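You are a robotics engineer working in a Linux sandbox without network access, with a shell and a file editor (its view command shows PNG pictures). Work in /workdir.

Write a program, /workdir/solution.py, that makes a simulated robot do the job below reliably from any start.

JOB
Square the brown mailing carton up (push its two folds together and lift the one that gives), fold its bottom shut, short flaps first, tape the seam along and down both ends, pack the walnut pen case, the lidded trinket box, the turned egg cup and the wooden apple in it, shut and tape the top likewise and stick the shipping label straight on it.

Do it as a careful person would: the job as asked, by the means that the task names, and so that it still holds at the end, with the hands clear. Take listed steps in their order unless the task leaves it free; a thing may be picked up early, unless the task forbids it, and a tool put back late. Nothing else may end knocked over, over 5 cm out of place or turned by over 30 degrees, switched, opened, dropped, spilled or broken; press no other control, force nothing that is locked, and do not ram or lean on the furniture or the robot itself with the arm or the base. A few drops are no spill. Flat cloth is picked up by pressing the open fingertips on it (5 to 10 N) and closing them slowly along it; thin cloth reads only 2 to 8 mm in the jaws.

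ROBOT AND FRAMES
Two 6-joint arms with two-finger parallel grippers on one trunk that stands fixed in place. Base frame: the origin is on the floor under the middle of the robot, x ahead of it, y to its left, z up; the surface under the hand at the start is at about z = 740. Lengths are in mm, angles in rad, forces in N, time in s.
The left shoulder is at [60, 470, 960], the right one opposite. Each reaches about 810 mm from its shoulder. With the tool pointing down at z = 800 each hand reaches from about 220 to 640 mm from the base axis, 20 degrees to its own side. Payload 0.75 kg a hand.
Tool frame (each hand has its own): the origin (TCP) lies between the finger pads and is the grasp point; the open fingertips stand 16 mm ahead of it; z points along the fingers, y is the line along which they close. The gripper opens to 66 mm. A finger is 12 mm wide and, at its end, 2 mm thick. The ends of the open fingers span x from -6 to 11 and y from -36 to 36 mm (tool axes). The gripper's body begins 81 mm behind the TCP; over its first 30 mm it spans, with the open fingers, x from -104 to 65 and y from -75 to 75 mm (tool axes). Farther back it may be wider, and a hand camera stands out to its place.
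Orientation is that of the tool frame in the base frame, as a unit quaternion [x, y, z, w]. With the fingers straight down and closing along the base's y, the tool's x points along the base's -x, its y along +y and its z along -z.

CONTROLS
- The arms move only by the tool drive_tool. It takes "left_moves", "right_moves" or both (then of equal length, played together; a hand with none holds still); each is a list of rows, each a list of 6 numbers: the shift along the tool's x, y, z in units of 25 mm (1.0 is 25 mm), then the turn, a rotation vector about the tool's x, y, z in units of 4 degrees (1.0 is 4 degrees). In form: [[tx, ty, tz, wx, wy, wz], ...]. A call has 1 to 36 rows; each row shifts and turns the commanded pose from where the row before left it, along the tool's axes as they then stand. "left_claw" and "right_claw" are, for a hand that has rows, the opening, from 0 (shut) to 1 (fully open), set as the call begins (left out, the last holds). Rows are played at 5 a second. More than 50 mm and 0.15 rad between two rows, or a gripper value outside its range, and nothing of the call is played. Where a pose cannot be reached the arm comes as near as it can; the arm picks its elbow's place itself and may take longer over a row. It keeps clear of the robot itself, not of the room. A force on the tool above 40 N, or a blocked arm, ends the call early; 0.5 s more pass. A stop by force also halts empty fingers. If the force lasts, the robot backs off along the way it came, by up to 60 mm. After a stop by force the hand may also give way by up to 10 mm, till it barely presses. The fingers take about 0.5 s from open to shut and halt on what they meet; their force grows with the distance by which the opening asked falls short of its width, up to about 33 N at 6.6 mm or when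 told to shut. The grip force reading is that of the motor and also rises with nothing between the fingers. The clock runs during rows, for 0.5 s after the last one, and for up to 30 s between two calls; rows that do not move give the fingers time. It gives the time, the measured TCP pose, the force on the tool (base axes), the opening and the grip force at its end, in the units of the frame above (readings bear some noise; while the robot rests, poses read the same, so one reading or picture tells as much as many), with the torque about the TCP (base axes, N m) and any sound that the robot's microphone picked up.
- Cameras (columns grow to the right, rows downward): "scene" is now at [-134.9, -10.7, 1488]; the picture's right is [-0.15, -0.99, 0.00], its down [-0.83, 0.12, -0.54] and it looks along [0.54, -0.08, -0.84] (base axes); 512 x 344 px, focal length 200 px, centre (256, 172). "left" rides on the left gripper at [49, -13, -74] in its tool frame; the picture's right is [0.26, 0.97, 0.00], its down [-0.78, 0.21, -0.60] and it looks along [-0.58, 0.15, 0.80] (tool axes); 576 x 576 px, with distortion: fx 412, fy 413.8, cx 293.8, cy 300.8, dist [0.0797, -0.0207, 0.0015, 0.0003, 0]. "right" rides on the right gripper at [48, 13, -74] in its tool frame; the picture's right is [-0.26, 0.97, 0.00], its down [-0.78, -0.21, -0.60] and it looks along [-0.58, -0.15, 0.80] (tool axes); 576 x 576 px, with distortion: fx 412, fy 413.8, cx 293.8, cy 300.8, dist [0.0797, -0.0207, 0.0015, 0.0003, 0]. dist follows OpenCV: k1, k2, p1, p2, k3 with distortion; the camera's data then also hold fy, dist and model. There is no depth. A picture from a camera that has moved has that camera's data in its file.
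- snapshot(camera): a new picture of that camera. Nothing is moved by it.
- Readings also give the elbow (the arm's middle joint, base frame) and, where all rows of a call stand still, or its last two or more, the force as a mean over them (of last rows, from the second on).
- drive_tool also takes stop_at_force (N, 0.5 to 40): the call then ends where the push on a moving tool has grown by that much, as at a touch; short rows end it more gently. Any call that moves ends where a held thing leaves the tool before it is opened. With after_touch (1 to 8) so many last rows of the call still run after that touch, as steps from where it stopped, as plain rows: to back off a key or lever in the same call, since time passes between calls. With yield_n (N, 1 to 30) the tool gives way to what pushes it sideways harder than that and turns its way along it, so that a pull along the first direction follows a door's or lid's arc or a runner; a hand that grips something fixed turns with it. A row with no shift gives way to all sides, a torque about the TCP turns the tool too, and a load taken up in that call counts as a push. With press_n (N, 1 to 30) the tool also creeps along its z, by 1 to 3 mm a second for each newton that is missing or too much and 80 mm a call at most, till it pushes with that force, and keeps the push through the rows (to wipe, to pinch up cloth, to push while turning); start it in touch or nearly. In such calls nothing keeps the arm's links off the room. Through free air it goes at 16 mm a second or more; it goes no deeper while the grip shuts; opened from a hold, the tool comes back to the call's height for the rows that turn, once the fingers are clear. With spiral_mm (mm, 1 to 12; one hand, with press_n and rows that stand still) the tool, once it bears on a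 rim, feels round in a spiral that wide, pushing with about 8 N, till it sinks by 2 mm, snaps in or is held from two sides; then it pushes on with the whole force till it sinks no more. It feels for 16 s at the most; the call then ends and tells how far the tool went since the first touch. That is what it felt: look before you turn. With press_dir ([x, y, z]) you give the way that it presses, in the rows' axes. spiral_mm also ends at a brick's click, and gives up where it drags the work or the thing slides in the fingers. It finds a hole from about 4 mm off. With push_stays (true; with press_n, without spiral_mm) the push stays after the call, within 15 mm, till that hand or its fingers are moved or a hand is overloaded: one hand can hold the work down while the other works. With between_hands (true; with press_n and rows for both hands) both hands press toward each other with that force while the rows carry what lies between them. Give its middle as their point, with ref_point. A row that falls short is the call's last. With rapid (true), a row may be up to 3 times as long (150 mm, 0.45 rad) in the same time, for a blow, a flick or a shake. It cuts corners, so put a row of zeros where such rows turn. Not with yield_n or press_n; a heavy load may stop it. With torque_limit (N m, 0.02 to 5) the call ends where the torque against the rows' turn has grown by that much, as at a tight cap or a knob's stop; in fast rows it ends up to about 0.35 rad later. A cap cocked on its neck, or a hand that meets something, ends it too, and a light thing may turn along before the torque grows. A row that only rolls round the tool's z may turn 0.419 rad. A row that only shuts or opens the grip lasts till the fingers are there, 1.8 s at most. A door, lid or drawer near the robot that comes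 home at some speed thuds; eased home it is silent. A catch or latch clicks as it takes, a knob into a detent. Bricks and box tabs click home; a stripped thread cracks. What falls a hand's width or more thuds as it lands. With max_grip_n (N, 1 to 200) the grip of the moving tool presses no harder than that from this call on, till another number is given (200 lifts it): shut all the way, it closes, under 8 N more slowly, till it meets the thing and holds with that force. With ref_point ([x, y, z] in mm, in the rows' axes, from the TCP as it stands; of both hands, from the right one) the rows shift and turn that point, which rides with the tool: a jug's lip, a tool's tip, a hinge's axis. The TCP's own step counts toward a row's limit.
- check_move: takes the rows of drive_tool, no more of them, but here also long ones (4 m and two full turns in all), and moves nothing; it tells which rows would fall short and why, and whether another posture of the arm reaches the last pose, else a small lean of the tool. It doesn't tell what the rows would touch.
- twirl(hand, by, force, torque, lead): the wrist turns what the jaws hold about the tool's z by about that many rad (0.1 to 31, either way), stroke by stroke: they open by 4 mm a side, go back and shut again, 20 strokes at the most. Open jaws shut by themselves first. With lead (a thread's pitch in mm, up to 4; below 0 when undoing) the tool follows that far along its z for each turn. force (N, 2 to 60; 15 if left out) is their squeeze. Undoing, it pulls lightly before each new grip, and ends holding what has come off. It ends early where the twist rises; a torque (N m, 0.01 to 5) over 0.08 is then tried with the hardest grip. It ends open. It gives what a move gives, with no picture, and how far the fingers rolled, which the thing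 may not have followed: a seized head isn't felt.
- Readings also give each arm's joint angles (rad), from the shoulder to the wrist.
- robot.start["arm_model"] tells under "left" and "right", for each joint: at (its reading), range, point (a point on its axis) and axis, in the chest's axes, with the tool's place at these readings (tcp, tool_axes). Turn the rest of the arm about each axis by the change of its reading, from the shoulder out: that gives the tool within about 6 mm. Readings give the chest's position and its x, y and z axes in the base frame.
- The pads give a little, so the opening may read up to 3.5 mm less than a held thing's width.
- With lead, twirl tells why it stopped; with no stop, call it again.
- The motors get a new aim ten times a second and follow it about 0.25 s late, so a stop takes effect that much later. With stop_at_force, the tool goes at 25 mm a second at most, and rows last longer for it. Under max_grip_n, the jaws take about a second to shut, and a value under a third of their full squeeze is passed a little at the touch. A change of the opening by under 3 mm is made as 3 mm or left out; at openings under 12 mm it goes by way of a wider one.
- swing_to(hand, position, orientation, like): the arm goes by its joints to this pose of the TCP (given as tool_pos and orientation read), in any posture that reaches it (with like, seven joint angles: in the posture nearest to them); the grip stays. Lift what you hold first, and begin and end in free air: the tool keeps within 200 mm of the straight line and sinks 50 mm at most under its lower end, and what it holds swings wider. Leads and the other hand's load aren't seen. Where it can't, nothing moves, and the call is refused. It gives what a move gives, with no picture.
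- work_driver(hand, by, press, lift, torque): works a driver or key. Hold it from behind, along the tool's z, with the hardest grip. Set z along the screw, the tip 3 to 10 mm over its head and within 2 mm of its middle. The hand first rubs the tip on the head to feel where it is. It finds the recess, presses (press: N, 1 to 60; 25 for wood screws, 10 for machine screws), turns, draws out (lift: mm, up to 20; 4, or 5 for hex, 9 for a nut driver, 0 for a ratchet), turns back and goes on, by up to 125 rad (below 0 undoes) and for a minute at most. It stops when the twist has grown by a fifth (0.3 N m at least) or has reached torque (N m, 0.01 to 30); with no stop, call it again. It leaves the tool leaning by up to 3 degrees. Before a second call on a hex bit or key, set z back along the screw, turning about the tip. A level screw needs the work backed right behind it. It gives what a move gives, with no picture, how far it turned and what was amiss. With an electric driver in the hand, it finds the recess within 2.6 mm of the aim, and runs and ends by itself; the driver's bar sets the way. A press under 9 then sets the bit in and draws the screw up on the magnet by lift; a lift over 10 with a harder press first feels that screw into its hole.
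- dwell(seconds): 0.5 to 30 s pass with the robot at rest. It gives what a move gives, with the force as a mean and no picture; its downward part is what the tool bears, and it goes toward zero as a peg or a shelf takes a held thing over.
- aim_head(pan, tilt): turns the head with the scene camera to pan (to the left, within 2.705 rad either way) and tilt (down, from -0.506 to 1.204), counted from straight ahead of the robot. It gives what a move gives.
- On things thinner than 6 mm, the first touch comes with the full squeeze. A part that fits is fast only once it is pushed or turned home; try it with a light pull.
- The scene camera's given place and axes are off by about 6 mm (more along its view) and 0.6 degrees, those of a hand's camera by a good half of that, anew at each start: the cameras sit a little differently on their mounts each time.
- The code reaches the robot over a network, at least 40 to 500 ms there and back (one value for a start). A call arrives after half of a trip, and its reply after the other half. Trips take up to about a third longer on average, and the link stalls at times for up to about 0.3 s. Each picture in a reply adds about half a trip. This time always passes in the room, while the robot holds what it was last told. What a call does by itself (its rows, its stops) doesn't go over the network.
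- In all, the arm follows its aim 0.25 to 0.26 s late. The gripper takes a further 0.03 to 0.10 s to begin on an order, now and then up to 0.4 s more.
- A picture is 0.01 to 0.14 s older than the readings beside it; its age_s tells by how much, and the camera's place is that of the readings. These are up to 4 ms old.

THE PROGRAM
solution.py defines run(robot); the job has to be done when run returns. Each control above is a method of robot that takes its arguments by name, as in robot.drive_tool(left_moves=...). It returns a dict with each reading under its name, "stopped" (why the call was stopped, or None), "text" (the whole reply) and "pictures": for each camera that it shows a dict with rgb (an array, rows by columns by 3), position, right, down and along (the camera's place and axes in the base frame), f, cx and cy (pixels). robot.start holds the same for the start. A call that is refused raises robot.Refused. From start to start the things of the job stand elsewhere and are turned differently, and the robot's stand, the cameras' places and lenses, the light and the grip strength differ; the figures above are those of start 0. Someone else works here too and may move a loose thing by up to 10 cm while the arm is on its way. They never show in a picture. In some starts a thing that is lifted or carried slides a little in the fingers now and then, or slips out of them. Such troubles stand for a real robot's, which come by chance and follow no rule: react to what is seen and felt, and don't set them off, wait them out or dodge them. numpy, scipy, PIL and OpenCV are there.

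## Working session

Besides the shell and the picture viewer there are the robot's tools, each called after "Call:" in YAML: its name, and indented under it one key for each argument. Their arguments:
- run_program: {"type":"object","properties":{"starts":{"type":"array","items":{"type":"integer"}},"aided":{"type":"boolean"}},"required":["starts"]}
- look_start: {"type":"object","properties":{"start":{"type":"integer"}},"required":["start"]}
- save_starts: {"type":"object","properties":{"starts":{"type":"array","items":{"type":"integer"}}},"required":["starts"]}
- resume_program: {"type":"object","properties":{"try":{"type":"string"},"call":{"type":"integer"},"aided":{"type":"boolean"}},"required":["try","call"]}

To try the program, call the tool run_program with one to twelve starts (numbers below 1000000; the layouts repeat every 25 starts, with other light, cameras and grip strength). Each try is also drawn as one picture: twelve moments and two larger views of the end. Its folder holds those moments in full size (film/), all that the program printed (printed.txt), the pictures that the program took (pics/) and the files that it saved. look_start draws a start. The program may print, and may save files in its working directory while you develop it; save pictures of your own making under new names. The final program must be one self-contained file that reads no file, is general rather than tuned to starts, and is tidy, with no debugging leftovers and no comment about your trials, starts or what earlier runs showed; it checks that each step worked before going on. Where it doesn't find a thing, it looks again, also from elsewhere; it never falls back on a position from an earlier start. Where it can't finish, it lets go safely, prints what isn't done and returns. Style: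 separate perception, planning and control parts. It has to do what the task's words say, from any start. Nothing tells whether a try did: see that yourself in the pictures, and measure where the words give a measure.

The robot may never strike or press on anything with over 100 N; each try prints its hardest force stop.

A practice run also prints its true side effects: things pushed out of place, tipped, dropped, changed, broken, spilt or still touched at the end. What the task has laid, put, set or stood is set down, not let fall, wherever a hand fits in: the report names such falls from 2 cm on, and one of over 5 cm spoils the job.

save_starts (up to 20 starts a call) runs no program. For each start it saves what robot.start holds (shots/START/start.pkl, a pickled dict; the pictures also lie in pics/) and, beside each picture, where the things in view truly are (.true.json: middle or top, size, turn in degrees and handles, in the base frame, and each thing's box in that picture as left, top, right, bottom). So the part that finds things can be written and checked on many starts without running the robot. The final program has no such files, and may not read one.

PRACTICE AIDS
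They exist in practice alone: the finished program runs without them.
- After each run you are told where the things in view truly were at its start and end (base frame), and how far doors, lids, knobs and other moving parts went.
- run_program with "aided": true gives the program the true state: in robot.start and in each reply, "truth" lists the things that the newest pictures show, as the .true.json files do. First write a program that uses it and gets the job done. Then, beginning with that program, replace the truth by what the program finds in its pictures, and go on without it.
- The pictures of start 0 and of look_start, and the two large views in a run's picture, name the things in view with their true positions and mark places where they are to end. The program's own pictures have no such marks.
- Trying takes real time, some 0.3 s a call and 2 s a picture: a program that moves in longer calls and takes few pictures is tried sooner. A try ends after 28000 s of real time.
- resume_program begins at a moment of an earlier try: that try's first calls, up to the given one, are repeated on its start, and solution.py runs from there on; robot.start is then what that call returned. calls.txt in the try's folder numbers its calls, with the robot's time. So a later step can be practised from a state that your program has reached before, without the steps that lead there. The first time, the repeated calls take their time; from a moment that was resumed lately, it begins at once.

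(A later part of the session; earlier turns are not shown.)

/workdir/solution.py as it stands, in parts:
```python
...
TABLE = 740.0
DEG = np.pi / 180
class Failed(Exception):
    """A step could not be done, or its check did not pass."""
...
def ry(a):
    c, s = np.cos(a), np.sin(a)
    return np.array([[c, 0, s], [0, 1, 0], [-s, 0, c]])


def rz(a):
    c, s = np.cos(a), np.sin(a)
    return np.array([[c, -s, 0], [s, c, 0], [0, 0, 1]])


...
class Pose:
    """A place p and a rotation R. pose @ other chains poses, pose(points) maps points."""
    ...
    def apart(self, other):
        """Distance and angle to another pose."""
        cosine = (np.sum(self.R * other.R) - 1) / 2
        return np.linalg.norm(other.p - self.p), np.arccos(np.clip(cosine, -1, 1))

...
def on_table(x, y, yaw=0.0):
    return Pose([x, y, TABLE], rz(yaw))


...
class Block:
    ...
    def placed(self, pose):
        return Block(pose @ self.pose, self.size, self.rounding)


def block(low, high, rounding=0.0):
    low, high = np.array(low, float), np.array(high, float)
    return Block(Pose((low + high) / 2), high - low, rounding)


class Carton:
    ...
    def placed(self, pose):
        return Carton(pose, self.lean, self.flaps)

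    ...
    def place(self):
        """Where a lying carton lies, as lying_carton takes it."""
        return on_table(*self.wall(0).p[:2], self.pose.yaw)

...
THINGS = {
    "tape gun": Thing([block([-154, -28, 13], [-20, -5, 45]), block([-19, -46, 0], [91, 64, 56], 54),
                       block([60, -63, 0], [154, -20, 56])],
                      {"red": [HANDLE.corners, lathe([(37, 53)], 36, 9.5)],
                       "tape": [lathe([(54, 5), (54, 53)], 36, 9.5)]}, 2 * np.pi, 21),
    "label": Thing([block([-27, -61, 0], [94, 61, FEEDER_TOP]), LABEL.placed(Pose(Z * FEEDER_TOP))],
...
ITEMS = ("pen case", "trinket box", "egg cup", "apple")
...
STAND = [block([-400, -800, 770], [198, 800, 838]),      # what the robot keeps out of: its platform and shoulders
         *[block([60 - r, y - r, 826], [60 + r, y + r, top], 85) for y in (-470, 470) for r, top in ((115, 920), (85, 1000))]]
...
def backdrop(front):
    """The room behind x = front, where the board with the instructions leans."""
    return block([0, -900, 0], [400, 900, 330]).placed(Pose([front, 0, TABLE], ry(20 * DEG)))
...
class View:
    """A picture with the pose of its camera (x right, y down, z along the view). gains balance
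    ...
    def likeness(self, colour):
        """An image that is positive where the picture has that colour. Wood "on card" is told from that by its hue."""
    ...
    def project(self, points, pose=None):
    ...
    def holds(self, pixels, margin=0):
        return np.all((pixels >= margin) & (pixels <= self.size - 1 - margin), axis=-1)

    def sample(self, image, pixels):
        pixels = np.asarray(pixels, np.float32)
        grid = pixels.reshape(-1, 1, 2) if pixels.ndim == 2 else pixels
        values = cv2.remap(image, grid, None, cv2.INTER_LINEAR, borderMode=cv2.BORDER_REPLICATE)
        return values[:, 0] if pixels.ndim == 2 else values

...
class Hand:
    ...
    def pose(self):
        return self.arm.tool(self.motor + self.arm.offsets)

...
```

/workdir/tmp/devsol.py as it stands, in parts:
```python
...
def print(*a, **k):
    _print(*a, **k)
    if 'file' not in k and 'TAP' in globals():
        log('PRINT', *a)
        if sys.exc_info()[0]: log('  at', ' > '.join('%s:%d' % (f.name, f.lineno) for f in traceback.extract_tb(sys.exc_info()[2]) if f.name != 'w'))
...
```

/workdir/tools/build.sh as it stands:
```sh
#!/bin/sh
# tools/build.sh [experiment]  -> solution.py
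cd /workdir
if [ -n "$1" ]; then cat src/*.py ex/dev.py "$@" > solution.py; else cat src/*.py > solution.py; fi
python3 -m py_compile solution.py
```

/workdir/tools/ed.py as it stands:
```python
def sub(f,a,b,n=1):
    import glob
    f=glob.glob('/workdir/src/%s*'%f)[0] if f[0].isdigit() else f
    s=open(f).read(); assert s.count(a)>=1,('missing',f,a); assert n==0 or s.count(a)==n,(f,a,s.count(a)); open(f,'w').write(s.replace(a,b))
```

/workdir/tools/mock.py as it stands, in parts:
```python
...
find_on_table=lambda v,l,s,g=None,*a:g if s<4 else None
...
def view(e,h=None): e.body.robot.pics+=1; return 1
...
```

View /workdir/runs/107_start322/pics/778_scene.png

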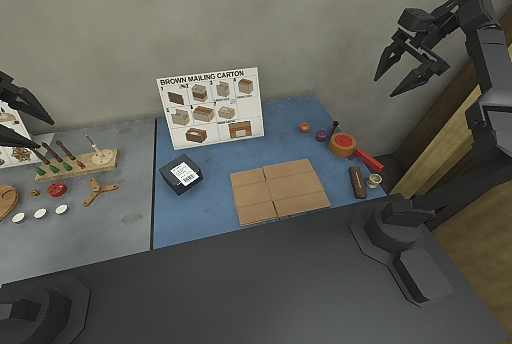

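```bash
cd /workdir && cat src/62_handling.py; cat runs/107_start322/pics/778_scene.json; cat runs/107_start322/printed.txt
```

```text
# ======================================================================================
# The job: handling the loose things
# ======================================================================================


def grip_on(cell, hand, name, grip):
    """Shuts a hand, which has the pose grip on a thing, and checks by the fingers' gap that it has it."""
    cell.body.claw(0, hand)
    if name == "pen case" and -5 < hand.gap - PEN_CASE.size[2] < 3:
        roll_flat(cell, hand, hand.aim @ grip.inverse())
        raise Failed("the pen case stood on its narrow side")
    if not -7 < hand.gap - THINGS[name].width < 6:
        raise Failed(f"the fingers missed the {name}")
    hand.held = (name, grip.inverse())
    del cell.things[name]


def roll_flat(cell, hand, pose):
    """Lays the pen case, which the hand holds on its narrow side at pose, on a broad one."""
    way = cell.planner(["pen case"]).rolling(hand.arm, hand.aim, pose)
    cell.body.move({hand: way[1:-1]}, 30)
    cell.body.claw(way.gap, hand)
    cell.things["pen case"] = way.detail
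    cell.body.move({hand: way[-1]}, 40)


def let_go(cell, hand, gap, pose):
    """Opens a hand, which leaves the thing that it held at pose."""
    name = hand.held[0]
    if hand.gap < THINGS[name].width - 12:
        raise Failed(f"the {name} has slipped out")
    cell.body.claw(gap, hand)
    hand.held = None
    cell.things[name] = pose


def item_ways(cell, name, goals, tilts, rise=20, without=()):
    carton = cell.carton
    if carton.flaps[0, 0] < -45 * DEG:    # spread flaps give way
        carton = carton.folded(1.2 * SPREAD)
    return cell.planner([name, *without]).moving(THINGS[name], cell.things[name], goals,
                                                 cell.carton_blocks(carton), tilts, rise)


def move_item(cell, name, goals, tilts, rise=20):
    """Sets an item at the best of goals(), which gives (cost, pose) pairs, and returns its pose
    there. None if no hand can do that."""
    body, ready = cell.body, cell.approach(name, lambda: item_ways(cell, name, goals(), tilts, rise))
    if not ready:
        return None
    hand, (take, put) = ready
    cell.close_in(hand, name, take[1], 45)
    grip_on(cell, hand, name, take.detail.inverse() @ take[1])
    body.move({hand: take[2]}, 80)
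    put_down(cell, put)
    return put.detail


def put_down(cell, way):
    body, hand = cell.body, cell.begin(way)
    body.move({hand: way[1]}, 80)
    body.settle(hand)
    body.move({hand: way[2].shifted(3 * Z)}, 30)
    if hand.force[2] < 8:    # it doesn't stand yet
        body.move({hand: way[2].shifted(0.5 * Z)}, 30)
    let_go(cell, hand, way.gap, way.detail)
    body.move({hand: way[3]}, 80)


def rake(cell, name):
    """Swings an item that is too far to be gripped nearer. False if that can't be done."""
    body, others = cell.body, {each: pose for each, pose in cell.things.items() if each in ITEMS and each != name}
    ready = cell.approach(name, lambda: cell.planner(ITEMS).raking(THINGS[name], cell.things[name], cell.carton_blocks(),
                                                                   blocks_of(others)))
    if not ready:
        return False
    hand, (way,) = ready
    body.move({hand: way[1]}, 50)
    body.settle(hand)
    body.trace({hand: way[2:-1]}, 14, (6, 8))
    cell.things[name] = way.detail[-1]
    body.move({hand: way[-1]}, 60, pushes={hand: 0 * Z})
    return True


def take_gun(cell):
    """Lifts the tape gun with the right hand."""
    body, hand = cell.body, cell.right
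    _, (way,) = cell.approach("tape gun", lambda: [cell.planner(["tape gun"]).taking_gun(cell.things["tape gun"])])
    cell.close_in(hand, "tape gun", way[1], 45)
    grip_on(cell, hand, "tape gun", GUN_GRIP)
    hand.load = GUN_WEIGHT
    body.move({hand: way[2:]}, 60)


def lay_gun(cell, pose):
    body, hand = cell.body, cell.right
    for look in (True, True, False):
        way = cell.planner().taking_gun(pose, hand.held[1].inverse())
        cell.go(hand, hand.arm.joints(way[-1], way.start))
        body.settle(hand)
        if not (look and cell.has_slid(hand, 8)):
            break
    body.move({hand: way[-2:2:-1]}, 60)
    hand.load = 0.4 * GUN_WEIGHT
    body.move({hand: way[1].toward(way[2], 0.4)}, 40)
    hand.load = 0
    body.press({hand: 0 * Z}, 2)
    let_go(cell, hand, way.gap, pose)
    body.move({hand: way[0]})


def topple_gun(cell):
    """Lays the gun on its side if it has come to stand on edge."""
    body, view = cell.body, cell.eyes.view()
    standing = not cell.sight("tape gun", view, anywhere=True) and find_on_edge(view, cell.solids(["tape gun"]))
    if standing:
        cell.things["tape gun"] = standing
        way = cell.planner(["tape gun"]).toppling(standing)
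        hand = cell.begin(way)
        body.arrive(hand, way[1], 45)
        body.claw(0, hand)
        body.move({hand: way[2:-1]}, 30)
        body.claw(44, hand)
        cell.things["tape gun"] = on_table(*standing(-45 * Z)[:2], standing.yaw)
        body.move({hand: way[-1]}, 40)
        cell.park()


def drag(cell, way):
    """Presses the fingertips on what lies under them, and takes that along the way."""
    body, hand = cell.body, cell.begin(way)
    body.move({hand: way[1]}, 40)
    body.bear_down(hand, 10)
    body.trace({hand: way[2]}, 14, (14, 9), extra=2, press=hand.push)
    body.press({hand: -2 * Z})
    body.move({hand: way[2].backed(60)}, 60, pushes={hand: 0 * Z})


def tow_gun(cell):
    """Draws the gun nearer if it has come to lie where it can't be lifted."""
    planner = cell.planner(["tape gun"])
    planner.blocks += cell.carton_blocks()
    if "tape gun" in cell.fallen and not possible(planner.taking_gun, cell.things["tape gun"]):
        cell.seek(["tape gun"])
        way = planner.towing(cell.things["tape gun"])
        drag(cell, way)
        cell.things["tape gun"] = way.detail
        cell.park()


def release(cell, hand):
    """Frees a hand from whatever it was doing: it sets down what it holds, opens and draws back.
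    Only the label, which can't be put back, is kept."""
    body = cell.body
    hand.point = np.zeros(3)
    if hand in cell.parked():
        return
    body.press({hand: 0 * Z}, 2)
    if hand.held:
        body.claw(0, hand)    # a stop may have halted fingers that are empty
    if hand.held and hand.gap < THINGS[hand.held[0]].width - 12:
        name, held = hand.held
        cell.things[name] = on_table(*(hand.pose @ held).p[:2], (hand.pose @ held).yaw)
        hand.held, hand.load = None, 0
        cell.fallen.add(name)
    if not hand.held:
        body.claw(max(hand.gap + 8, 24) if hand.gap > 0.5 else 0, hand)
    if not hand.held or hand.held[0] == "peeled label":
        body.move({hand: hand.retreat(60, 25)}, 60)
    elif hand.held[0] == "tape gun":
        cell.has_slid(hand, 8)
        lay_gun(cell, cell.gun_place)
    else:
        name, held = hand.held
        spots = spots_for(cell, name, now=hand.aim @ held)
        way = cell.planner().putting(hand.arm, THINGS[name], held.inverse(), spots, cell.carton_blocks())
        if not way:
            raise Failed(f"there is no place to set the {name} down")
        put_down(cell, way)


def gun_room(cell):
    """The room that it takes to lift the gun where it lies."""
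    way = cell.planner(["tape gun", *ITEMS]).taking_gun(cell.things["tape gun"])
    return swept_room([way], [part for pose in way[1:] for part in GUN.blocks_at(pose @ GUN_GRIP.inverse())])


def spots_for(cell, name, keep_free=None, count=400, now=None):
    """Free places for a thing that stands on the table, or else is at the pose now."""
    rooms = [Room(blocks_of(cell.things, [name]) + cell.carton_blocks() + cell.fixtures), keep_free,
             name in ITEMS and gun_room(cell)]
    return free_spots(name, now or cell.things[name], cell.table, list(filter(None, rooms)), count)


def good_spots(cell, name, keep_free):
    """The free places from which an item can be packed later on."""
    planner = cell.planner(ITEMS)
    return [(cost, spot) for cost, spot in spots_for(cell, name, keep_free, 30) if planner.packs_from(name, spot)]


def put_aside(cell, name, keep_free):
    """Moves a thing out of the room that is to be kept free. False if that can't be done now."""
    if name in ITEMS:
        return any(move_item(cell, name, lambda: spots(cell, name, keep_free), ALL_GRIPS) for spots in (good_spots, spots_for))
    for _, spot in spots_for(cell, name, keep_free):
        if possible(cell.planner([name]).taking_gun, spot):
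            take_gun(cell)
            lay_gun(cell, spot)
            cell.gun_place = spot
            return True
    return False


def clear(cell, keep_free, names):
    """Puts the named things aside, and with them the items that hem them in. Returns those for which there is no way."""
    names = sorted(names, key=lambda name: -np.ptp(THINGS[name].skin[:, 0]))    # the big ones first
    hemming = [name for name in ITEMS if name in cell.things and name not in names
               and any(cell.things[name].apart(cell.things[other])[0] < 120 for other in names)]
    while names:
        moved = next((name for name in names + hemming if put_aside(cell, name, keep_free)), None)
        if moved is None:
            break
        (names if moved in names else hemming).remove(moved)
    return names


def fetch(cell, name, goals, tilts, rise=20):
    """As move_item, but if need be the item is first brought to a handier place, and other things
    are cleared out of its way."""
    thing, shoulder = THINGS[name], cell.right.arm.shoulder

    def handier():
        now = cell.things[name].p
        return [(cost, spot) for cost, spot in spots_for(cell, name) if np.linalg.norm(spot.p - now) > 30
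                and np.linalg.norm(spot.p - shoulder) < max(np.linalg.norm(now - shoulder) - 25, 560)]

    for _ in range(6):
        cell.park()
        cell.track()
        cell.seek([each for each in ITEMS if each in cell.things])
        pose = move_item(cell, name, goals, tilts, rise)
        if pose:
            return pose
        if move_item(cell, name, handier, ALL_GRIPS):
            continue
        for loose in (ITEMS, [*ITEMS, "tape gun"]):
            ways, passed = item_ways(cell, name, handier(), ALL_GRIPS, without=loose), [cell.things[name]]
            if not ways and thing.symmetry:
                ways = cell.planner(loose).raking(thing, cell.things[name], cell.carton_blocks())
                passed = ways and ways[0].detail
            if ways:
                break
        else:
            return None
        keep_free = swept_room(ways[:1], [part for each in passed for part in thing.blocks_at(each)])
        others = [each for each in loose if each in cell.things and each != name
                  and intrudes(keep_free, each, cell.things[each])]
        if len(clear(cell, keep_free, others)) == len(others) and not (thing.symmetry and rake(cell, name)):
            return None
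    return None


def pack(cell, name):
    """Puts an item in its place in the carton. If the hand's camera doesn't show it there, it is
    looked for on the table. One that has slipped into the carton may stay as it lies."""
    pose = fetch(cell, name, lambda: slot(cell.carton, name), UPRIGHT_GRIPS, 100)
    hand = cell.left if cell.right in cell.parked() else cell.right
    if pose and is_gone(cell.eyes.view(hand), placed_looks(THINGS[name].looks, pose)):
        cell.park()
        cell.sight(name, cell.eyes.view(), anywhere=True)
    inside = cell.carton.pose.inverse() @ cell.things[name]
    if np.any(np.abs(inside.p[:2]) > [LONG / 2, SHORT / 2]):
        raise Failed(f"the {name} doesn't get into the carton")
    cell.packed[name] = inside
    del cell.things[name]


{"position": [-130.2, -19.4, 1495.5], "right": [-0.2459, -0.9693, 0.0], "down": [-0.7591, 0.1926, -0.6219], "along": [0.6028, -0.1529, -0.7831], "f": 230.7, "cx": 256.0, "cy": 172.0, "age_s": 0.043}Trouble with the step 'make room': a hand is held up.
Trouble with the step 'make room': the apple isn't to be seen.
Trouble with the step 'make room': the apple isn't to be seen.
Trouble with the step 'make room': the apple isn't to be seen.
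Trouble with the step 'make room': the apple isn't to be seen.
Trouble with the step 'make room': the apple isn't to be seen.
Trouble with the step 'make room': the apple isn't to be seen.
Trouble with the step 'make room': the apple isn't to be seen.
Not done: make room, square the carton up, stand it bottom up, fold the bottom shut, tape the bottom, tip the carton over, stand it upright, spread the flaps, pack the pen case, pack the trinket box, pack the egg cup, pack the apple, raise the flaps, fold the top shut, tape the top, take the label, stick it on, press it down.
```

```bash
cd /workdir && cat > tmp/fix108.py <<'EOF'
import sys; sys.path.insert(0,'tools')
from ed import sub
sub('25','''def backdrop(front):
    """The room behind x = front, where the board with the instructions leans."""
    return block([0, -900, 0], [400, 900, 330]).placed(Pose([front, 0, TABLE], ry(20 * DEG)))
''','''def backdrop(front, right=-900, left=900):
    """The room behind x = front and from y = right to left, where the board with the instructions leans."""
    return block([0, right, 0], [400, left, 330]).placed(Pose([front, 0, TABLE], ry(20 * DEG)))
''')
sub('34','''def fit_held(views''','''def is_clear_behind(view, point):
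    """Whether the view shows bare table behind a point on it, and to both sides."""
    pixels = view.project([point + rz(angle * DEG) @ X * radius for angle in range(-80, 81, 10) for radius in (70, 85)])
    return np.mean(view.holds(pixels) & (view.sample(view.likeness("table"), pixels) > 0)) > 0.8


def fit_held(views''')
sub('60','''        if pose is None or name in ITEMS and pose.p[0] > self.rear:    # that would be a drawing on the board
            return False
        self.things[name] = pose
''','''        if pose is None:
            return False
        x, y, _ = pose.p
        if name in ITEMS and pose(thing.skin)[:, 0].max() > self.rear:
            if is_clear_behind(view, pose.p):
                self.fixtures = STAND + [backdrop(self.rear, left=y - 80), backdrop(x + 80), backdrop(self.rear, right=y + 80)]
            elif x > self.rear and not (guess and pose.apart(guess)[0] < 20):    # that would be a drawing on the board
                return False
        self.things[name] = pose
''')
sub('60','''        self.stiff = False  ''','''        self.doubted = {}                        # where things were thought to be when they last seemed moved
        self.stiff = False  ''')
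sub('60','''        and follows it if it is a little off. Along the line of sight, the picture tells little."""
''','''        and follows it if it is a little off. Along the line of sight, the picture tells little, and it
        misleads if the thing seemed moved before but was then found in the same place."""
''')
sub('60','''        if gone or np.linalg.norm(shift) > 14 or np.any(np.array(self.things[name].apart(before)) > [32, 7 * DEG]):
            raise Failed(f"the {name} has been moved")
        if np.linalg.norm(shift) > 6:
''','''        if gone or np.linalg.norm(shift) > 14 or np.any(np.array(self.things[name].apart(before)) > [32, 7 * DEG]):
            doubted, self.doubted[name] = self.doubted.get(name), before
            if not doubted or doubted.apart(before)[0] > 12:
                raise Failed(f"the {name} has been moved")
            self.things[name] = before
        elif np.linalg.norm(shift) > 6:
''')
EOF
python3 tmp/fix108.py && tools/build.sh && diff runs/107_start322/solution.py solution.py; awk '{ if (length($0)>m) m=length($0)} END {print m}' solution.py runs/107_start322/solution.py; awk '{ if (length($0)>m) m=length($0)} END {print m}' runs/107_start322/solution.py; cat tools/mock.py | head -150; ls runs/107_start322; ls runs/107_start322/pics | head -60; cat runs/107_start329/printed.txt
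```

```text
412,414c412,414
< def backdrop(front):
<     """The room behind x = front, where the board with the instructions leans."""
<     return block([0, -900, 0], [400, 900, 330]).placed(Pose([front, 0, TABLE], ry(20 * DEG)))
---
> def backdrop(front, right=-900, left=900):
>     """The room behind x = front and from y = right to left, where the board with the instructions leans."""
>     return block([0, right, 0], [400, left, 330]).placed(Pose([front, 0, TABLE], ry(20 * DEG)))
875a876,881
> def is_clear_behind(view, point):
>     """Whether the view shows bare table behind a point on it, and to both sides."""
>     pixels = view.project([point + rz(angle * DEG) @ X * radius for angle in range(-80, 81, 10) for radius in (70, 85)])
>     return np.mean(view.holds(pixels) & (view.sample(view.likeness("table"), pixels) > 0)) > 0.8
> 
> 
2192a2199
>         self.doubted = {}                        # where things were thought to be when they last seemed moved
2300c2307
<         if pose is None or name in ITEMS and pose.p[0] > self.rear:    # that would be a drawing on the board
---
>         if pose is None:
2301a2309,2314
>         x, y, _ = pose.p
>         if name in ITEMS and pose(thing.skin)[:, 0].max() > self.rear:
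>             if is_clear_behind(view, pose.p):
>                 self.fixtures = STAND + [backdrop(self.rear, left=y - 80), backdrop(x + 80), backdrop(self.rear, right=y + 80)]
>             elif x > self.rear and not (guess and pose.apart(guess)[0] < 20):    # that would be a drawing on the board
>                 return False
2358c2371,2372
<         and follows it if it is a little off. Along the line of sight, the picture tells little."""
---
>         and follows it if it is a little off. Along the line of sight, the picture tells little, and it
>         misleads if the thing seemed moved before but was then found in the same place."""
2367,2368c2381,2385
<             raise Failed(f"the {name} has been moved")
<         if np.linalg.norm(shift) > 6:
---
>             doubted, self.doubted[name] = self.doubted.get(name), before
>             if not doubted or doubted.apart(before)[0] > 12:
>                 raise Failed(f"the {name} has been moved")
>             self.things[name] = before
>         elif np.linalg.norm(shift) > 6:
131
131
"""kinematic stand-in with perfect perception: mock.py [-v] layouts..  checks planning, rows and unplanned collisions"""
import sys,pickle,glob,time,traceback,os
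exec(compile(''.join(open(f).read() for f in sorted(glob.glob('/workdir/src/*.py'))),'/workdir/solution.py','exec'))
np.set_printoptions(precision=1, suppress=True, linewidth=220)
V='-v' in sys.argv; L=pickle.load(open('/workdir/tmp/lay2.pkl','rb')); LAST=os.environ.get('LAST'); JIT=int(os.environ.get('JIT',0))
class Mock:
    class Refused(Exception): pass
    def __init__(s,lay):
        s.q=dict(lay['q']); s.gap={h:66. for h in HANDS}; s.A={h:Arm(h) for h in HANDS}; s.t=s.n=s.pics=0; s.start=s.rep(); s.cpu=time.process_time(); s.most=0
    def rep(s):
        r=dict(stopped=None,text='',time=s.t,heard='rip')
        for h in HANDS:
            P=s.A[h].tool(s.q[h]); r[h+'_tool_pos']=P.p; r[h+'_orientation']=Rotation.from_matrix(P.R).as_quat(); r[h+'_joint angles']=np.insert(s.q[h],2,0); r[h+'_finger_gap']=s.gap[h]; r[h+'_force']=-s.cell.body.hands[h].push if hasattr(s,'cell') else [0,0,0]
        return r
    def drive_tool(s,**a):
        n=set(); s.n+=1
        for h in HANDS:
            if h+'_moves' not in a: continue
            assert 1<=len(a[h+'_moves'])<=36; n.add(len(a[h+'_moves'])); hand=s.cell.body.hands[h]; s.q[h]=hand.goal.copy()
            if hand.point.any() and abs(hand.push[2]+5.5)<1e-6 and s.cell.carton.pose.inverse()(hand.aim(hand.point))[0]<-112: s.q[h]=hand.arm.joints(hand.aim.shifted(-12*Z),hand.q)-hand.arm.offsets
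            if h+'_claw' in a:
                s.gap[h]=a[h+'_claw']*66
                if s.gap[h]==0:
                    f=sys._getframe(1); names=[]
                    while f: names.append(f.f_code.co_name); name=f.f_locals.get('name') if f.f_code.co_name=='grip_on' else locals().get('name'); f=f.f_back
                    if 'claw' in names: s.gap[h]=THINGS[name].width-1 if 'grip_on' in names else 0 if 'take_label' in names else 3
            for r in a[h+'_moves']: assert np.linalg.norm(r[:3])<=2 and np.linalg.norm(r[3:])*4*DEG<=.15
        assert len(n)==1; s.t+=.2*n.pop()+.5
        f=sys._getframe(1); names=[]
        while f: names.append(f.f_code.co_name); f=f.f_back
        return dict(s.rep(),heard='snap') if 'cut' in names else s.rep()
    def swing_to(s,hand,position,orientation,like): s.q[hand]=np.delete(like,2); s.t+=3; s.n+=1; return s.rep()
    def aim_head(s,**k): return s.rep()
    def dwell(s,**k): return s.rep()
def where():
    f,out=sys._getframe(2),[]
    while f and len(out)<2:
        if f.f_code.co_name not in('follow','move','press','travel','go','alone','trace','<lambda>','<dictcomp>'): out.append('%s:%d'%(f.f_code.co_name,f.f_lineno))
        f=f.f_back
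    return '<'.join(out)
where2=lambda:' '.join(f.name for f in traceback.extract_stack())
find_on_table=lambda v,l,s,g=None,*a:g if s<4 else None
_follow=Body.follow; SEEN=set()
def follow(b,paths,claws=None,*a,**k):
    cell=b.robot.cell; n=max(map(len,paths.values())); w=where()
    for i in range(0,n,2):
        B={h:arm_balls(h.arm,paths[h][min(i,len(paths[h])-1)] if h in paths else h.q,hand_balls((claws or {}).get(h,h.gap) or h.gap,h.carried)) for h in b.hands.values()}
        hits=[('arms',ball_gap(*B.values())+4)]
        for h in paths:
            hits+=[(h.name+' '+nm,Room(THINGS[nm].blocks_at(p)).clearance(B[h])+3) for nm,p in cell.things.items() if not(nm=='label' and 'take_label' in w+where2() or nm=='pen case' and 'rake' in w)]+[(h.name+' fixture',Room(cell.fixtures).clearance(B[h])+3),(h.name+' limit',100*(h.arm.spare(paths[h][min(i,len(paths[h])-1)])+.01))]
        for h in paths:
            if h.held and h.held[0] in ITEMS:
                q=paths[h][min(i,len(paths[h])-1)]; B[h]=np.r_[arm_balls(h.arm,q,hand_balls(h.gap)),dots((h.arm.tool(q)@h.held[1])(THINGS[h.held[0]].skin))]
                hits=[x for x in hits if x[0]!=h.name+' label']+[(h.name+' label (real, '+h.held[0]+')',Room(THINGS['label'].blocks_at(cell.things['label'])).clearance(B[h])-2)]
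        for nm,c in hits:
            if c<0 and (nm,w) not in SEEN: SEEN.add((nm,w)); print('   HIT',nm,round(c),w)
    if b.right in paths and b.right.held and b.right.held[0]=='tape gun' and 'begin' in w+'begin'*('lay_gun' in w and sys._getframe(1).f_code.co_name=='travel'):
        gz=max(abs(b.right.arm.tool(q).R[2,2]) for q in paths[b.right])
        if V or gz>.66: print('   gz %.2f'%gz,len(paths[b.right]),w)
    return _follow(b,paths,claws,*a,**k)
Body.follow=follow
def calibrate_(c):
    body=c.body; lay=body.robot.lay; flat=lay['F']
    body.follow({hand: joint_path(hand.arm, [hand.q, PARKED[name]]) for name, hand in body.hands.items()})
    if JIT:
        for h in body.hands.values(): h.arm.errors=np.clip(RNG.normal(size=12),-1.8,1.8)*ERROR_SPREAD
    c.carton,c.table=lying_carton(flat,FLAT_LEAN),lay['table']
def sight(c,name,view,anywhere=False):
    c.things.setdefault(name,c.body.robot.lay['T'][name]); return True
def track(c,*h,**k):
    c.body.robot.pics+=1+len(h)+len(c.parked()); return c.carton
Cell.calibrate,Cell.sight,Cell.track=calibrate_,sight,track
def view(e,h=None): e.body.robot.pics+=1; return 1
is_gone=lambda *a:False; Cell.has_slid=lambda *a:False; Eyes.view=view; taped_share=lambda *a:1
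if os.path.exists('/workdir/tools/mock_more.py'): exec(open('/workdir/tools/mock_more.py').read())
_mv=Planner.moving
def mv(p,*a,**k):
    t=time.process_time(); r=_mv(p,*a,**k)
    if V: print('   moving',r and [(w.arm.name, round(w.room), w.detail.p[:2].round().tolist(), round(np.arccos(-w[1].R[2, 2]) / DEG)) for w in r], '%.1fs' % (time.process_time()-t))
    return r
Planner.moving=mv
_rk=Planner.raking
def rk(p,*a):
    r=_rk(p,*a)
    if 'approach' in where(): print('   rake',r and (round(r[0].room),round(np.arccos(-r[0][1].R[2,2])/DEG),round((r[0].detail[-1].yaw-r[0].detail[0].yaw)/DEG)))
    return r
Planner.raking=rk
_pw=plan_workplace
def plan_workplace(*a):
    t=time.process_time(); r=_pw(*a); print('   workplace',[(*p.p[:2].round().astype(int).tolist(),round(p.yaw/DEG)) for p in r[0]] or 'as is 0',r[2],'%.0fs'%(time.process_time()-t)); return r
for s in [int(a) for a in sys.argv[1:] if a[0]!='-'] or range(25):
    RNG=np.random.default_rng(s+100*JIT); lay=dict(L[s]); J=lambda v:on_table(*(np.array(v)+(JIT>0)*RNG.normal(size=3)*[2,2,.01]))
    lay['F']=J(lay['flat']); lay['T']={n:J(v) for n,v in lay['things'].items()}; m=Mock(lay); m.lay=lay; job=Job(m); m.cell=job.cell; SEEN.clear(); t0=time.process_time(); print('LAYOUT',s,flush=True)
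    for what,step in job.steps():
        t=time.process_time()
        try: stepper(job,step)
        except Failed as e:
            print('  FAILED',what,':',e,'@',' > '.join('%s:%d'%(f.name,f.lineno) for f in traceback.extract_tb(sys.exc_info()[2])[1:]),flush=True); TILES.append(picture(job.cell)); cv2.putText(TILES[-1],'%d %s'%(s,what),(2,14),0,.5,(0,0,0),1); break
        if V: print('  ',what,'calls',m.n,'t%.0f cpu %.0f'%(m.t,time.process_time()-t),flush=True)
        if what==LAST: break
    else: print('  OK calls',m.n,'pics',m.pics,'t %.0f cpu %.0f'%(m.t,time.process_time()-t0),flush=True)
if TILES:
    sys.path.append('/workdir/tools'); from mont import mont; mont(TILES[:12],'/workdir/tmp/m.png',3,1)
calls.txt
film
film.png
pics
printed.txt
solution.py
000_left.json
000_left.png
000_right.json
000_right.png
000_scene.json
000_scene.png
004_scene.json
004_scene.png
007_left.json
007_left.png
009_left.json
009_left.png
012_left.json
012_left.png
014_left.json
014_left.png
017_left.json
017_left.png
019_left.json
019_left.png
022_left.json
022_left.png
024_left.json
024_left.png
028_right.json
028_right.png
031_right.json
031_right.png
034_right.json
034_right.png
036_right.json
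036_right.png
039_right.json
039_right.png
043_right.json
043_right.png
046_right.json
046_right.png
049_right.json
049_right.png
053_scene.json
053_scene.png
054_scene.json
054_scene.png
055_scene.json
055_scene.png
056_scene.json
056_scene.png
057_left.json
057_left.png
058_right.json
058_right.png
059_scene.json
059_scene.png
065_right.json
065_right.png
071_right.json
071_right.png
083_scene.json
083_scene.png
Trouble with the step 'pack the pen case': the pen case has been moved.
Trouble with the step 'pack the pen case': the pen case has been moved.
Trouble with the step 'pack the pen case': the pen case has been moved.
Trouble with the step 'pack the pen case': the pen case has been moved.
Trouble with the step 'pack the pen case': the pen case has been moved.
Trouble with the step 'pack the pen case': the pen case has been moved.
Trouble with the step 'pack the pen case': the pen case has been moved.
Trouble with the step 'pack the pen case': the pen case has been moved.
Not done: pack the pen case, pack the trinket box, pack the egg cup, pack the apple, raise the flaps, fold the top shut, tape the top, take the label, stick it on, press it down.
```

```bash
cd /workdir && cat > tmp/chk108.py <<'EOF'
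import json,pickle,time
exec(open('solution.py').read())
def load(p):
    d=json.load(open(p+'.json')); d['rgb']=cv2.imread(p+'.png')[:,:,::-1]; return View(d)
v=load('runs/107_start322/pics/778_scene')
for p in [(652,-450),(680,-100),(700,0),(720,-150),(690,-220),(760,-50),(670,60)]:
    print(p,is_clear_behind(v,on_table(*p).p))
t=THINGS['apple']; print(find_on_table(v,t.looks,t.symmetry,on_table(600,-420)).p)
L=pickle.load(open('tmp/lay2.pkl','rb'))[22]; print(L['things'],L['table'])
EOF
python3 tmp/chk108.py; sed -e "s/^    lay\['F'\]=J(lay\['flat'\])/    lay['F']=J(lay['flat'])/" tools/mock.py > tmp/mock108.py; python3 - <<'EOF'
s=open('/workdir/tmp/mock108.py').read()
s=s.replace("        if what==LAST: break\n","""        if what=='look round':
            c=job.cell; c.things['apple']=on_table(652,-450); x,y=652,-450; print('rear',c.rear); c.fixtures=STAND + [backdrop(c.rear, left=y - 80), backdrop(x + 80), backdrop(c.rear, right=y + 80)]
        if what==LAST: break
""")
open('/workdir/tmp/mock108.py','w').write(s)
EOF
LAST='make room' timeout 40 python3 tmp/mock108.py -v 22
```

```text
(652, -450) True
(680, -100) False
(700, 0) False
(720, -150) False
(690, -220) False
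(760, -50) False
(670, 60) False
[ 646.5231299  -457.30054022  740.        ]
{'tape gun': (np.float64(411.0), np.float64(-436.0), np.float64(0.3665191429188092)), 'label': (np.float64(458.0), np.float64(116.0), np.float64(0.5410520681182421)), 'trinket box': (np.float64(290.0), np.float64(137.0), np.float64(-0.017453292519943295)), 'apple': (np.float64(529.0), np.float64(-15.0), np.float64(1.3962634015954636)), 'pen case': (np.float64(560.0), np.float64(-150.0), np.float64(-1.117010721276371)), 'egg cup': (np.float64(313.0), np.float64(62.0), np.float64(0.767944870877505))} [[ 228.       239.99994]
 [ 228.      -647.99994]
 [ 891.9999  -647.99994]
 [ 891.9999   239.99994]]
LAYOUT 22
   look round calls 1 t5 cpu 0
rear 644.5386034947969
   workplace [(390, -215, -89)] ['tape gun', 'trinket box', 'pen case', 'egg cup'] 6s
   moving [('right', 14, [560.0, -150.0], 10), ('right', 15, [320.0, -545.0], 10)] 0.0s
   moving [('right', 14, [560.0, -150.0], 10), ('right', 15, [320.0, -545.0], 10)] 0.0s
   moving None 0.0s
   moving None 0.0s
   moving None 0.0s
   moving None 0.0s
   moving [('right', 15, [290.0, 137.0], 20), ('right', 18, [560.0, -455.0], 20)] 0.0s
   moving None 0.0s
   moving None 0.0s
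   moving None 0.0s
   moving None 0.0s
   moving [('right', 15, [290.0, 137.0], 20), ('right', 18, [560.0, -455.0], 20)] 0.0s
   moving None 0.0s
   moving None 0.0s
   moving [('left', 0, [560.0, 40.0], 28), ('left', 12, [405.0, -116.0], 28)] 0.0s
   moving [('left', 0, [560.0, 25.0], 28), ('left', 12, [405.0, -116.0], 28)] 0.0s
   moving [('left', 0, [580.0, 55.0], 28), ('left', 12, [405.0, -116.0], 28)] 0.0s
   moving [('left', 0, [580.0, 70.0], 28), ('left', 12, [405.0, -116.0], 28)] 0.0s
   moving [('left', 0, [580.0, 40.0], 28), ('left', 12, [405.0, -116.0], 28)] 0.0s
   moving [('left', 6, [580.0, 25.0], 28), ('left', 2, [405.0, -116.0], 28)] 0.0s
   moving None 0.0s
   moving [('left', 0, [600.0, 55.0], 28), ('left', 12, [405.0, -116.0], 28)] 0.0s
   moving [('left', 0, [600.0, 70.0], 28), ('left', 12, [405.0, -116.0], 28)] 0.0s
   moving [('right', 15, [313.0, 62.0], 0), ('right', 13, [580.0, -530.0], 0)] 0.0s
   moving None 0.0s
   moving None 0.0s
   moving [('left', 0, [560.0, 40.0], 28), ('left', 12, [405.0, -116.0], 28)] 0.0s
   moving [('left', 0, [560.0, 25.0], 28), ('left', 12, [405.0, -116.0], 28)] 0.0s
   moving [('left', 0, [580.0, 55.0], 28), ('left', 12, [405.0, -116.0], 28)] 0.0s
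   moving [('left', 0, [580.0, 70.0], 28), ('left', 12, [405.0, -116.0], 28)] 0.0s
   moving [('left', 0, [580.0, 40.0], 28), ('left', 12, [405.0, -116.0], 28)] 0.0s
   moving [('left', 6, [580.0, 25.0], 28), ('left', 2, [405.0, -116.0], 28)] 0.0s
   moving None 0.0s
   moving [('left', 0, [600.0, 55.0], 28), ('left', 12, [405.0, -116.0], 28)] 0.0s
   moving [('left', 0, [600.0, 70.0], 28), ('left', 12, [405.0, -116.0], 28)] 0.0s
   moving [('right', 15, [313.0, 62.0], 0), ('right', 13, [580.0, -530.0], 0)] 0.0s
   workplace as is 0 [] 1s
   make room calls 73 t155 cpu 13
```

```bash
cd /workdir && cp -r src tmp/src_108 && (LAST='pack the apple' nohup python3 tmp/mock108.py -v 22 > tmp/mock108.txt 2>&1 &)
```

```text
(no output)
```

Call:
run_program:
  starts: [322,329]

```text
start 322: the program ran to its end; ended at 2882 s after 1484 calls; force stops 0; side effects: none; picture: runs/108_start322/film.png
truly, at the start (base frame, mm): brown mailing carton middle [319.0, -112.0, 742.0], turned -89.0 degrees; walnut pen case middle [560.0, -150.0, 753.0], turned -64.0 degrees; brown mailing carton inside top [274.0, -113.0, 813.0], turned -89.0 degrees; lidded trinket box middle [290.0, 137.0, 761.0], turned -1.0 degrees; turned egg cup middle [313.0, 62.0, 761.0], turned 44.0 degrees; wooden apple middle [529.0, -15.0, 760.0], turned 80.0 degrees; shipping label middle [458.0, 116.0, 815.0], turned -59.0 degrees; brown mailing carton left wall middle [318.0, -77.0, 748.0], turned to 2.0 degrees (shut 90.0, open 0.0); brown mailing carton back wall middle [322.0, -252.0, 751.0], turned to 178.0 degrees (shut 90.0, open 0.0); label feeder middle [486.0, 133.0, 777.0], turned -59.0 degrees; brown mailing carton left top flap middle [400.0, -75.0, 748.0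], turned to 0.0 degrees (shut 90.0, open 0.0); brown mailing carton front top flap middle [405.0, -110.0, 742.0], turned to 0.0 degrees (shut 90.0, open 0.0); brown mailing carton left bottom flap middle [236.0, -79.0, 748.0], turned to 0.0 degrees (shut 90.0, open 0.0); brown mailing carton back top flap middle [408.0, -250.0, 751.0], turned to 0.0 degrees (shut 90.0, open 0.0); brown mailing carton back bottom flap middle [235.0, -254.0, 751.0], turned to 0.0 degrees (shut 90.0, open 0.0); red tape gun middle [411.0, -436.0, 769.0], turned 21.0 degrees
truly, at the end (base frame, mm): brown mailing carton middle [339.0, -129.0, 792.0], turned 136.0 degrees; shipping label middle [411.0, -56.0, 845.0], turned -133.0 degrees; red tape gun middle [410.0, -436.0, 769.0], turned 20.0 degrees
truly, parts that move: brown mailing carton left wall turns from 90 (shut) to 0 (open) degrees: 2 at the start, 2 to 135 on the way, 90.3 at the end; brown mailing carton back wall turns from 90 (shut) to 0 (open) degrees: 178 at the start, 45 to 178 on the way, 89.7 at the end; brown mailing carton left top flap turns from 90 (shut) to 0 (open) degrees: 0 at the start, 0 to 94.7 on the way, 89.8 at the end; brown mailing carton front top flap turns from 90 (shut) to 0 (open) degrees: 0 at the start, -107.5 to 90.3 on the way, 90.1 at the end; brown mailing carton left bottom flap turns from 90 (shut) to 0 (open) degrees: 0 at the start, 0 to 95.2 on the way, 89.7 at the end; brown mailing carton back top flap turns from 90 (shut) to 0 (open) degrees: 0 at the start, -124.4 to 90.3 on the way, 90.2 at the end; brown mailing carton back bottom flap turns from 90 (shut) to 0 (open) degrees: 0 at the start, -1.5 to 90.3 on the way, 90 at the end; brown mailing carton front bottom flap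 turns from 90 (shut) to 0 (open) degrees: 0 at the start, -1.6 to 90.3 on the way, 90 at the end
Trouble with the step 'make room': a move was stopped (stopped in row 3 (right hand): the held thing left the tool; the commanded pose is now the measured one).
Trouble with the step 'spread the flaps': the flaps don't stay spread.
Trouble with the step 'tape the top': the tape isn't on all of the seam.
Trouble with the step 'tape the top': the tape gun has slid in the fingers.
The carton is packed, taped and labelled.

start 329: the program ran to its end; ended at 1969 s after 1082 calls; force stops 0; side effects: none; picture: runs/108_start329/film.png
truly, at the start (base frame, mm): brown mailing carton middle [405.0, -150.0, 742.0], turned -90.0 degrees; walnut pen case middle [667.0, -227.0, 753.0], turned -71.0 degrees; brown mailing carton inside top [360.0, -150.0, 813.0], turned -90.0 degrees; lidded trinket box middle [514.0, 12.0, 761.0], turned -66.0 degrees; turned egg cup middle [420.0, 12.0, 761.0], turned 89.0 degrees; wooden apple middle [360.0, 170.0, 760.0], turned -154.0 degrees; shipping label middle [598.0, 80.0, 815.0], turned -90.0 degrees; brown mailing carton back bottom flap middle [319.0, -290.0, 751.0], turned to 0.0 degrees (shut 90.0, open 0.0); brown mailing carton back wall middle [405.0, -290.0, 751.0], turned to 178.0 degrees (shut 90.0, open 0.0); brown mailing carton front bottom flap middle [319.0, -150.0, 742.0], turned to 0.0 degrees (shut 90.0, open 0.0); brown mailing carton left bottom flap middle [323.0, -115.0, 748.0], turned to 0.0 degrees (shut 90.0, open 0.0); brown mailing carton left wall middle [405.0, -115.0, 748.0], turned to 2.0 degrees (shut 90.0, open 0.0); brown mailing carton back top flap middle [491.0,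 -290.0, 751.0], turned to 0.0 degrees (shut 90.0, open 0.0); brown mailing carton front top flap middle [491.0, -150.0, 742.0], turned to 0.0 degrees (shut 90.0, open 0.0); brown mailing carton left top flap middle [487.0, -115.0, 748.0], turned to 0.0 degrees (shut 90.0, open 0.0); label feeder middle [631.0, 80.0, 777.0], turned -90.0 degrees
truly, at the end (base frame, mm): brown mailing carton middle [428.0, -34.0, 792.0], turned -48.0 degrees; shipping label middle [400.0, -60.0, 845.0], turned -138.0 degrees; red tape gun middle [432.0, -529.0, 769.0], turned 9.0 degrees
truly, parts that move: brown mailing carton back bottom flap turns from 90 (shut) to 0 (open) degrees: 0 at the start, -0.5 to 90.3 on the way, 90.1 at the end; brown mailing carton back wall turns from 90 (shut) to 0 (open) degrees: 178 at the start, 45 to 178 on the way, 90 at the end; brown mailing carton front bottom flap turns from 90 (shut) to 0 (open) degrees: 0 at the start, -2.1 to 90.4 on the way, 90 at the end; brown mailing carton left bottom flap turns from 90 (shut) to 0 (open) degrees: 0 at the start, 0 to 94.2 on the way, 89.7 at the end; brown mailing carton left wall turns from 90 (shut) to 0 (open) degrees: 2 at the start, 2 to 135 on the way, 90 at the end; brown mailing carton back top flap turns from 90 (shut) to 0 (open) degrees: 0 at the start, -122.5 to 90.4 on the way, 90.2 at the end; brown mailing carton front top flap turns from 90 (shut) to 0 (open) degrees: 0 at the start, -117.4 to 90.3 on the way, 90.2 at the end; brown mailing carton left top flap turns from 90 (shut) to 0 (open) degrees: 0 at the start, 0 to 95 on the way, 89.9 at the end
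Trouble with the step 'pack the pen case': the pen case has been moved.
The carton is packed, taped and labelled.
```

```bash
cd /workdir; tail -12 tmp/mock108.txt; python3 tools/proof.py 108_322 108_329
```

```text
   moving [('right', 30, [320.0, -545.0], 0), ('right', 3, [381.0, -89.0], 0)] 0.0s
   moving [('right', 30, [320.0, -545.0], 0), ('right', 3, [381.0, -89.0], 0)] 0.0s
   pack the pen case calls 365 t687 cpu 0
   moving [('right', 15, [560.0, -455.0], 20), ('right', 12, [420.0, -54.0], 20)] 0.1s
   moving [('right', 15, [560.0, -455.0], 20), ('right', 12, [420.0, -54.0], 20)] 0.1s
   pack the trinket box calls 379 t723 cpu 0
   moving [('right', 15, [580.0, -530.0], 8), ('right', 13, [405.0, -116.0], 8)] 0.1s
   moving [('right', 15, [580.0, -530.0], 8), ('right', 13, [405.0, -116.0], 8)] 0.1s
   pack the egg cup calls 392 t750 cpu 0
   moving [('right', 18, [652.0, -450.0], 14), ('right', 7, [359.0, -64.0], 14)] 0.1s
   moving [('right', 18, [652.0, -450.0], 14), ('right', 7, [359.0, -64.0], 14)] 0.1s
   pack the apple calls 406 t784 cpu 0
322 [(598, 'l'), (602, 'r')] [(1145, 'l'), (1148, 'r'), (1453, 'l'), (1456, 'r')]
329 [(544, 'l'), (548, 'r')] [(1050, 'l'), (1056, 'r')]
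```

View /workdir/tmp/m.png

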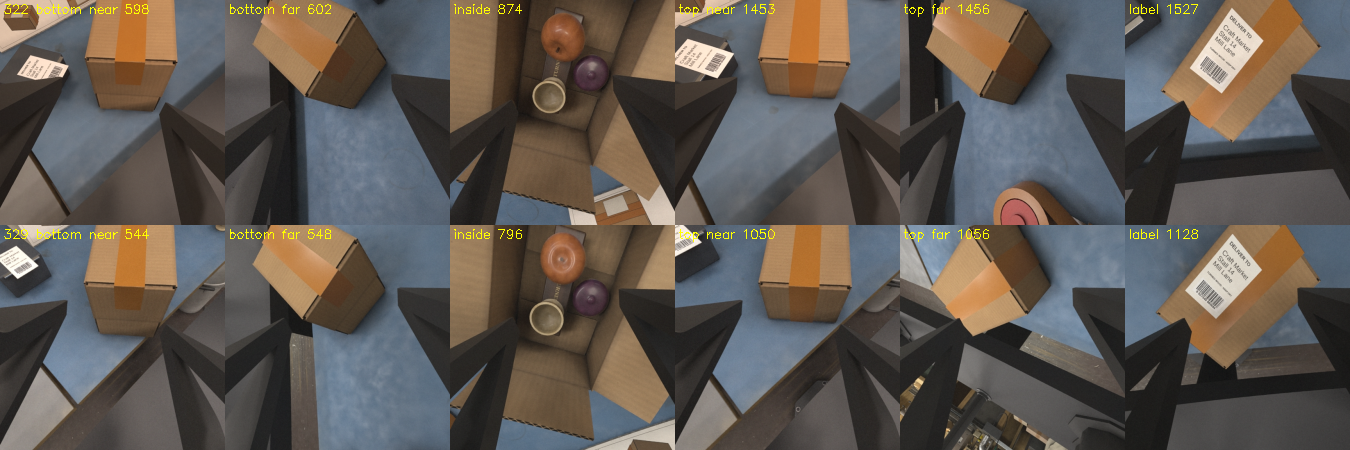

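```bash
cd /workdir && cmp solution.py runs/108_start322/solution.py && echo same; grep -n "open(\|imwrite\|truth\|pickle" solution.py; python3 tools/proof.py 107_323 107_324 107_325 107_326 && cp tmp/m.png tmp/m_a.png; python3 tools/proof.py 107_327 107_328 107_330 107_331 && cp tmp/m.png tmp/m_b.png; grep -c "left the tool\|slipped out" runs/107_start*/printed.txt runs/108_start*/printed.txt; grep -H "Trouble" runs/107_start32[3-8]/printed.txt runs/107_start33*/printed.txt | cut -c1-170
```

```text
same
323 [(702, 'l'), (705, 'r')] [(1178, 'l'), (1182, 'r')]
324 [(585, 'l'), (588, 'r')] [(1033, 'l'), (1036, 'r')]
325 [(558, 'l'), (561, 'r')] [(1046, 'l'), (1051, 'r')]
326 [(597, 'l'), (600, 'r')] [(1090, 'l'), (1093, 'r')]
327 [(585, 'l'), (589, 'r')] [(1055, 'l'), (1060, 'r'), (1264, 'l'), (1267, 'r')]
328 [(670, 'l'), (673, 'r')] [(1131, 'l'), (1136, 'r')]
330 [(562, 'l'), (565, 'r')] [(1056, 'l'), (1059, 'r')]
331 [(521, 'l'), (524, 'r')] [(1079, 'l'), (1083, 'r')]
runs/107_start322/printed.txt:0
runs/107_start323/printed.txt:0
runs/107_start324/printed.txt:0
runs/107_start325/printed.txt:1
runs/107_start326/printed.txt:0
runs/107_start327/printed.txt:0
runs/107_start328/printed.txt:0
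runs/107_start329/printed.txt:0
runs/107_start330/printed.txt:1
runs/107_start331/printed.txt:2
runs/108_start322/printed.txt:1
runs/108_start329/printed.txt:0
runs/107_start323/printed.txt:Trouble with the step 'make room': the trinket box has been moved.
runs/107_start323/printed.txt:Trouble with the step 'square the carton up': neither fold gives.
runs/107_start324/printed.txt:Trouble with the step 'make room': the trinket box has been moved.
runs/107_start325/printed.txt:Trouble with the step 'pack the pen case': a move was stopped (stopped in row 3 (right hand): the held thing left the tool; the commanded po
runs/107_start326/printed.txt:Trouble with the step 'make room': the pen case has been moved.
runs/107_start327/printed.txt:Trouble with the step 'tape the top': the tape isn't on all of the seam.
runs/107_start330/printed.txt:Trouble with the step 'make room': the egg cup has been moved.
runs/107_start330/printed.txt:Trouble with the step 'pack the trinket box': a move was stopped (stopped in row 17 (right hand): the held thing left the tool; the commande
runs/107_start331/printed.txt:Trouble with the step 'make room': a move was stopped (stopped in row 5 (left hand): the held thing left the tool; the commanded pose is now
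runs/107_start331/printed.txt:Trouble with the step 'tape the top': a move was stopped (stopped in row 9 (right hand): the held thing left the tool; the commanded pose is
```

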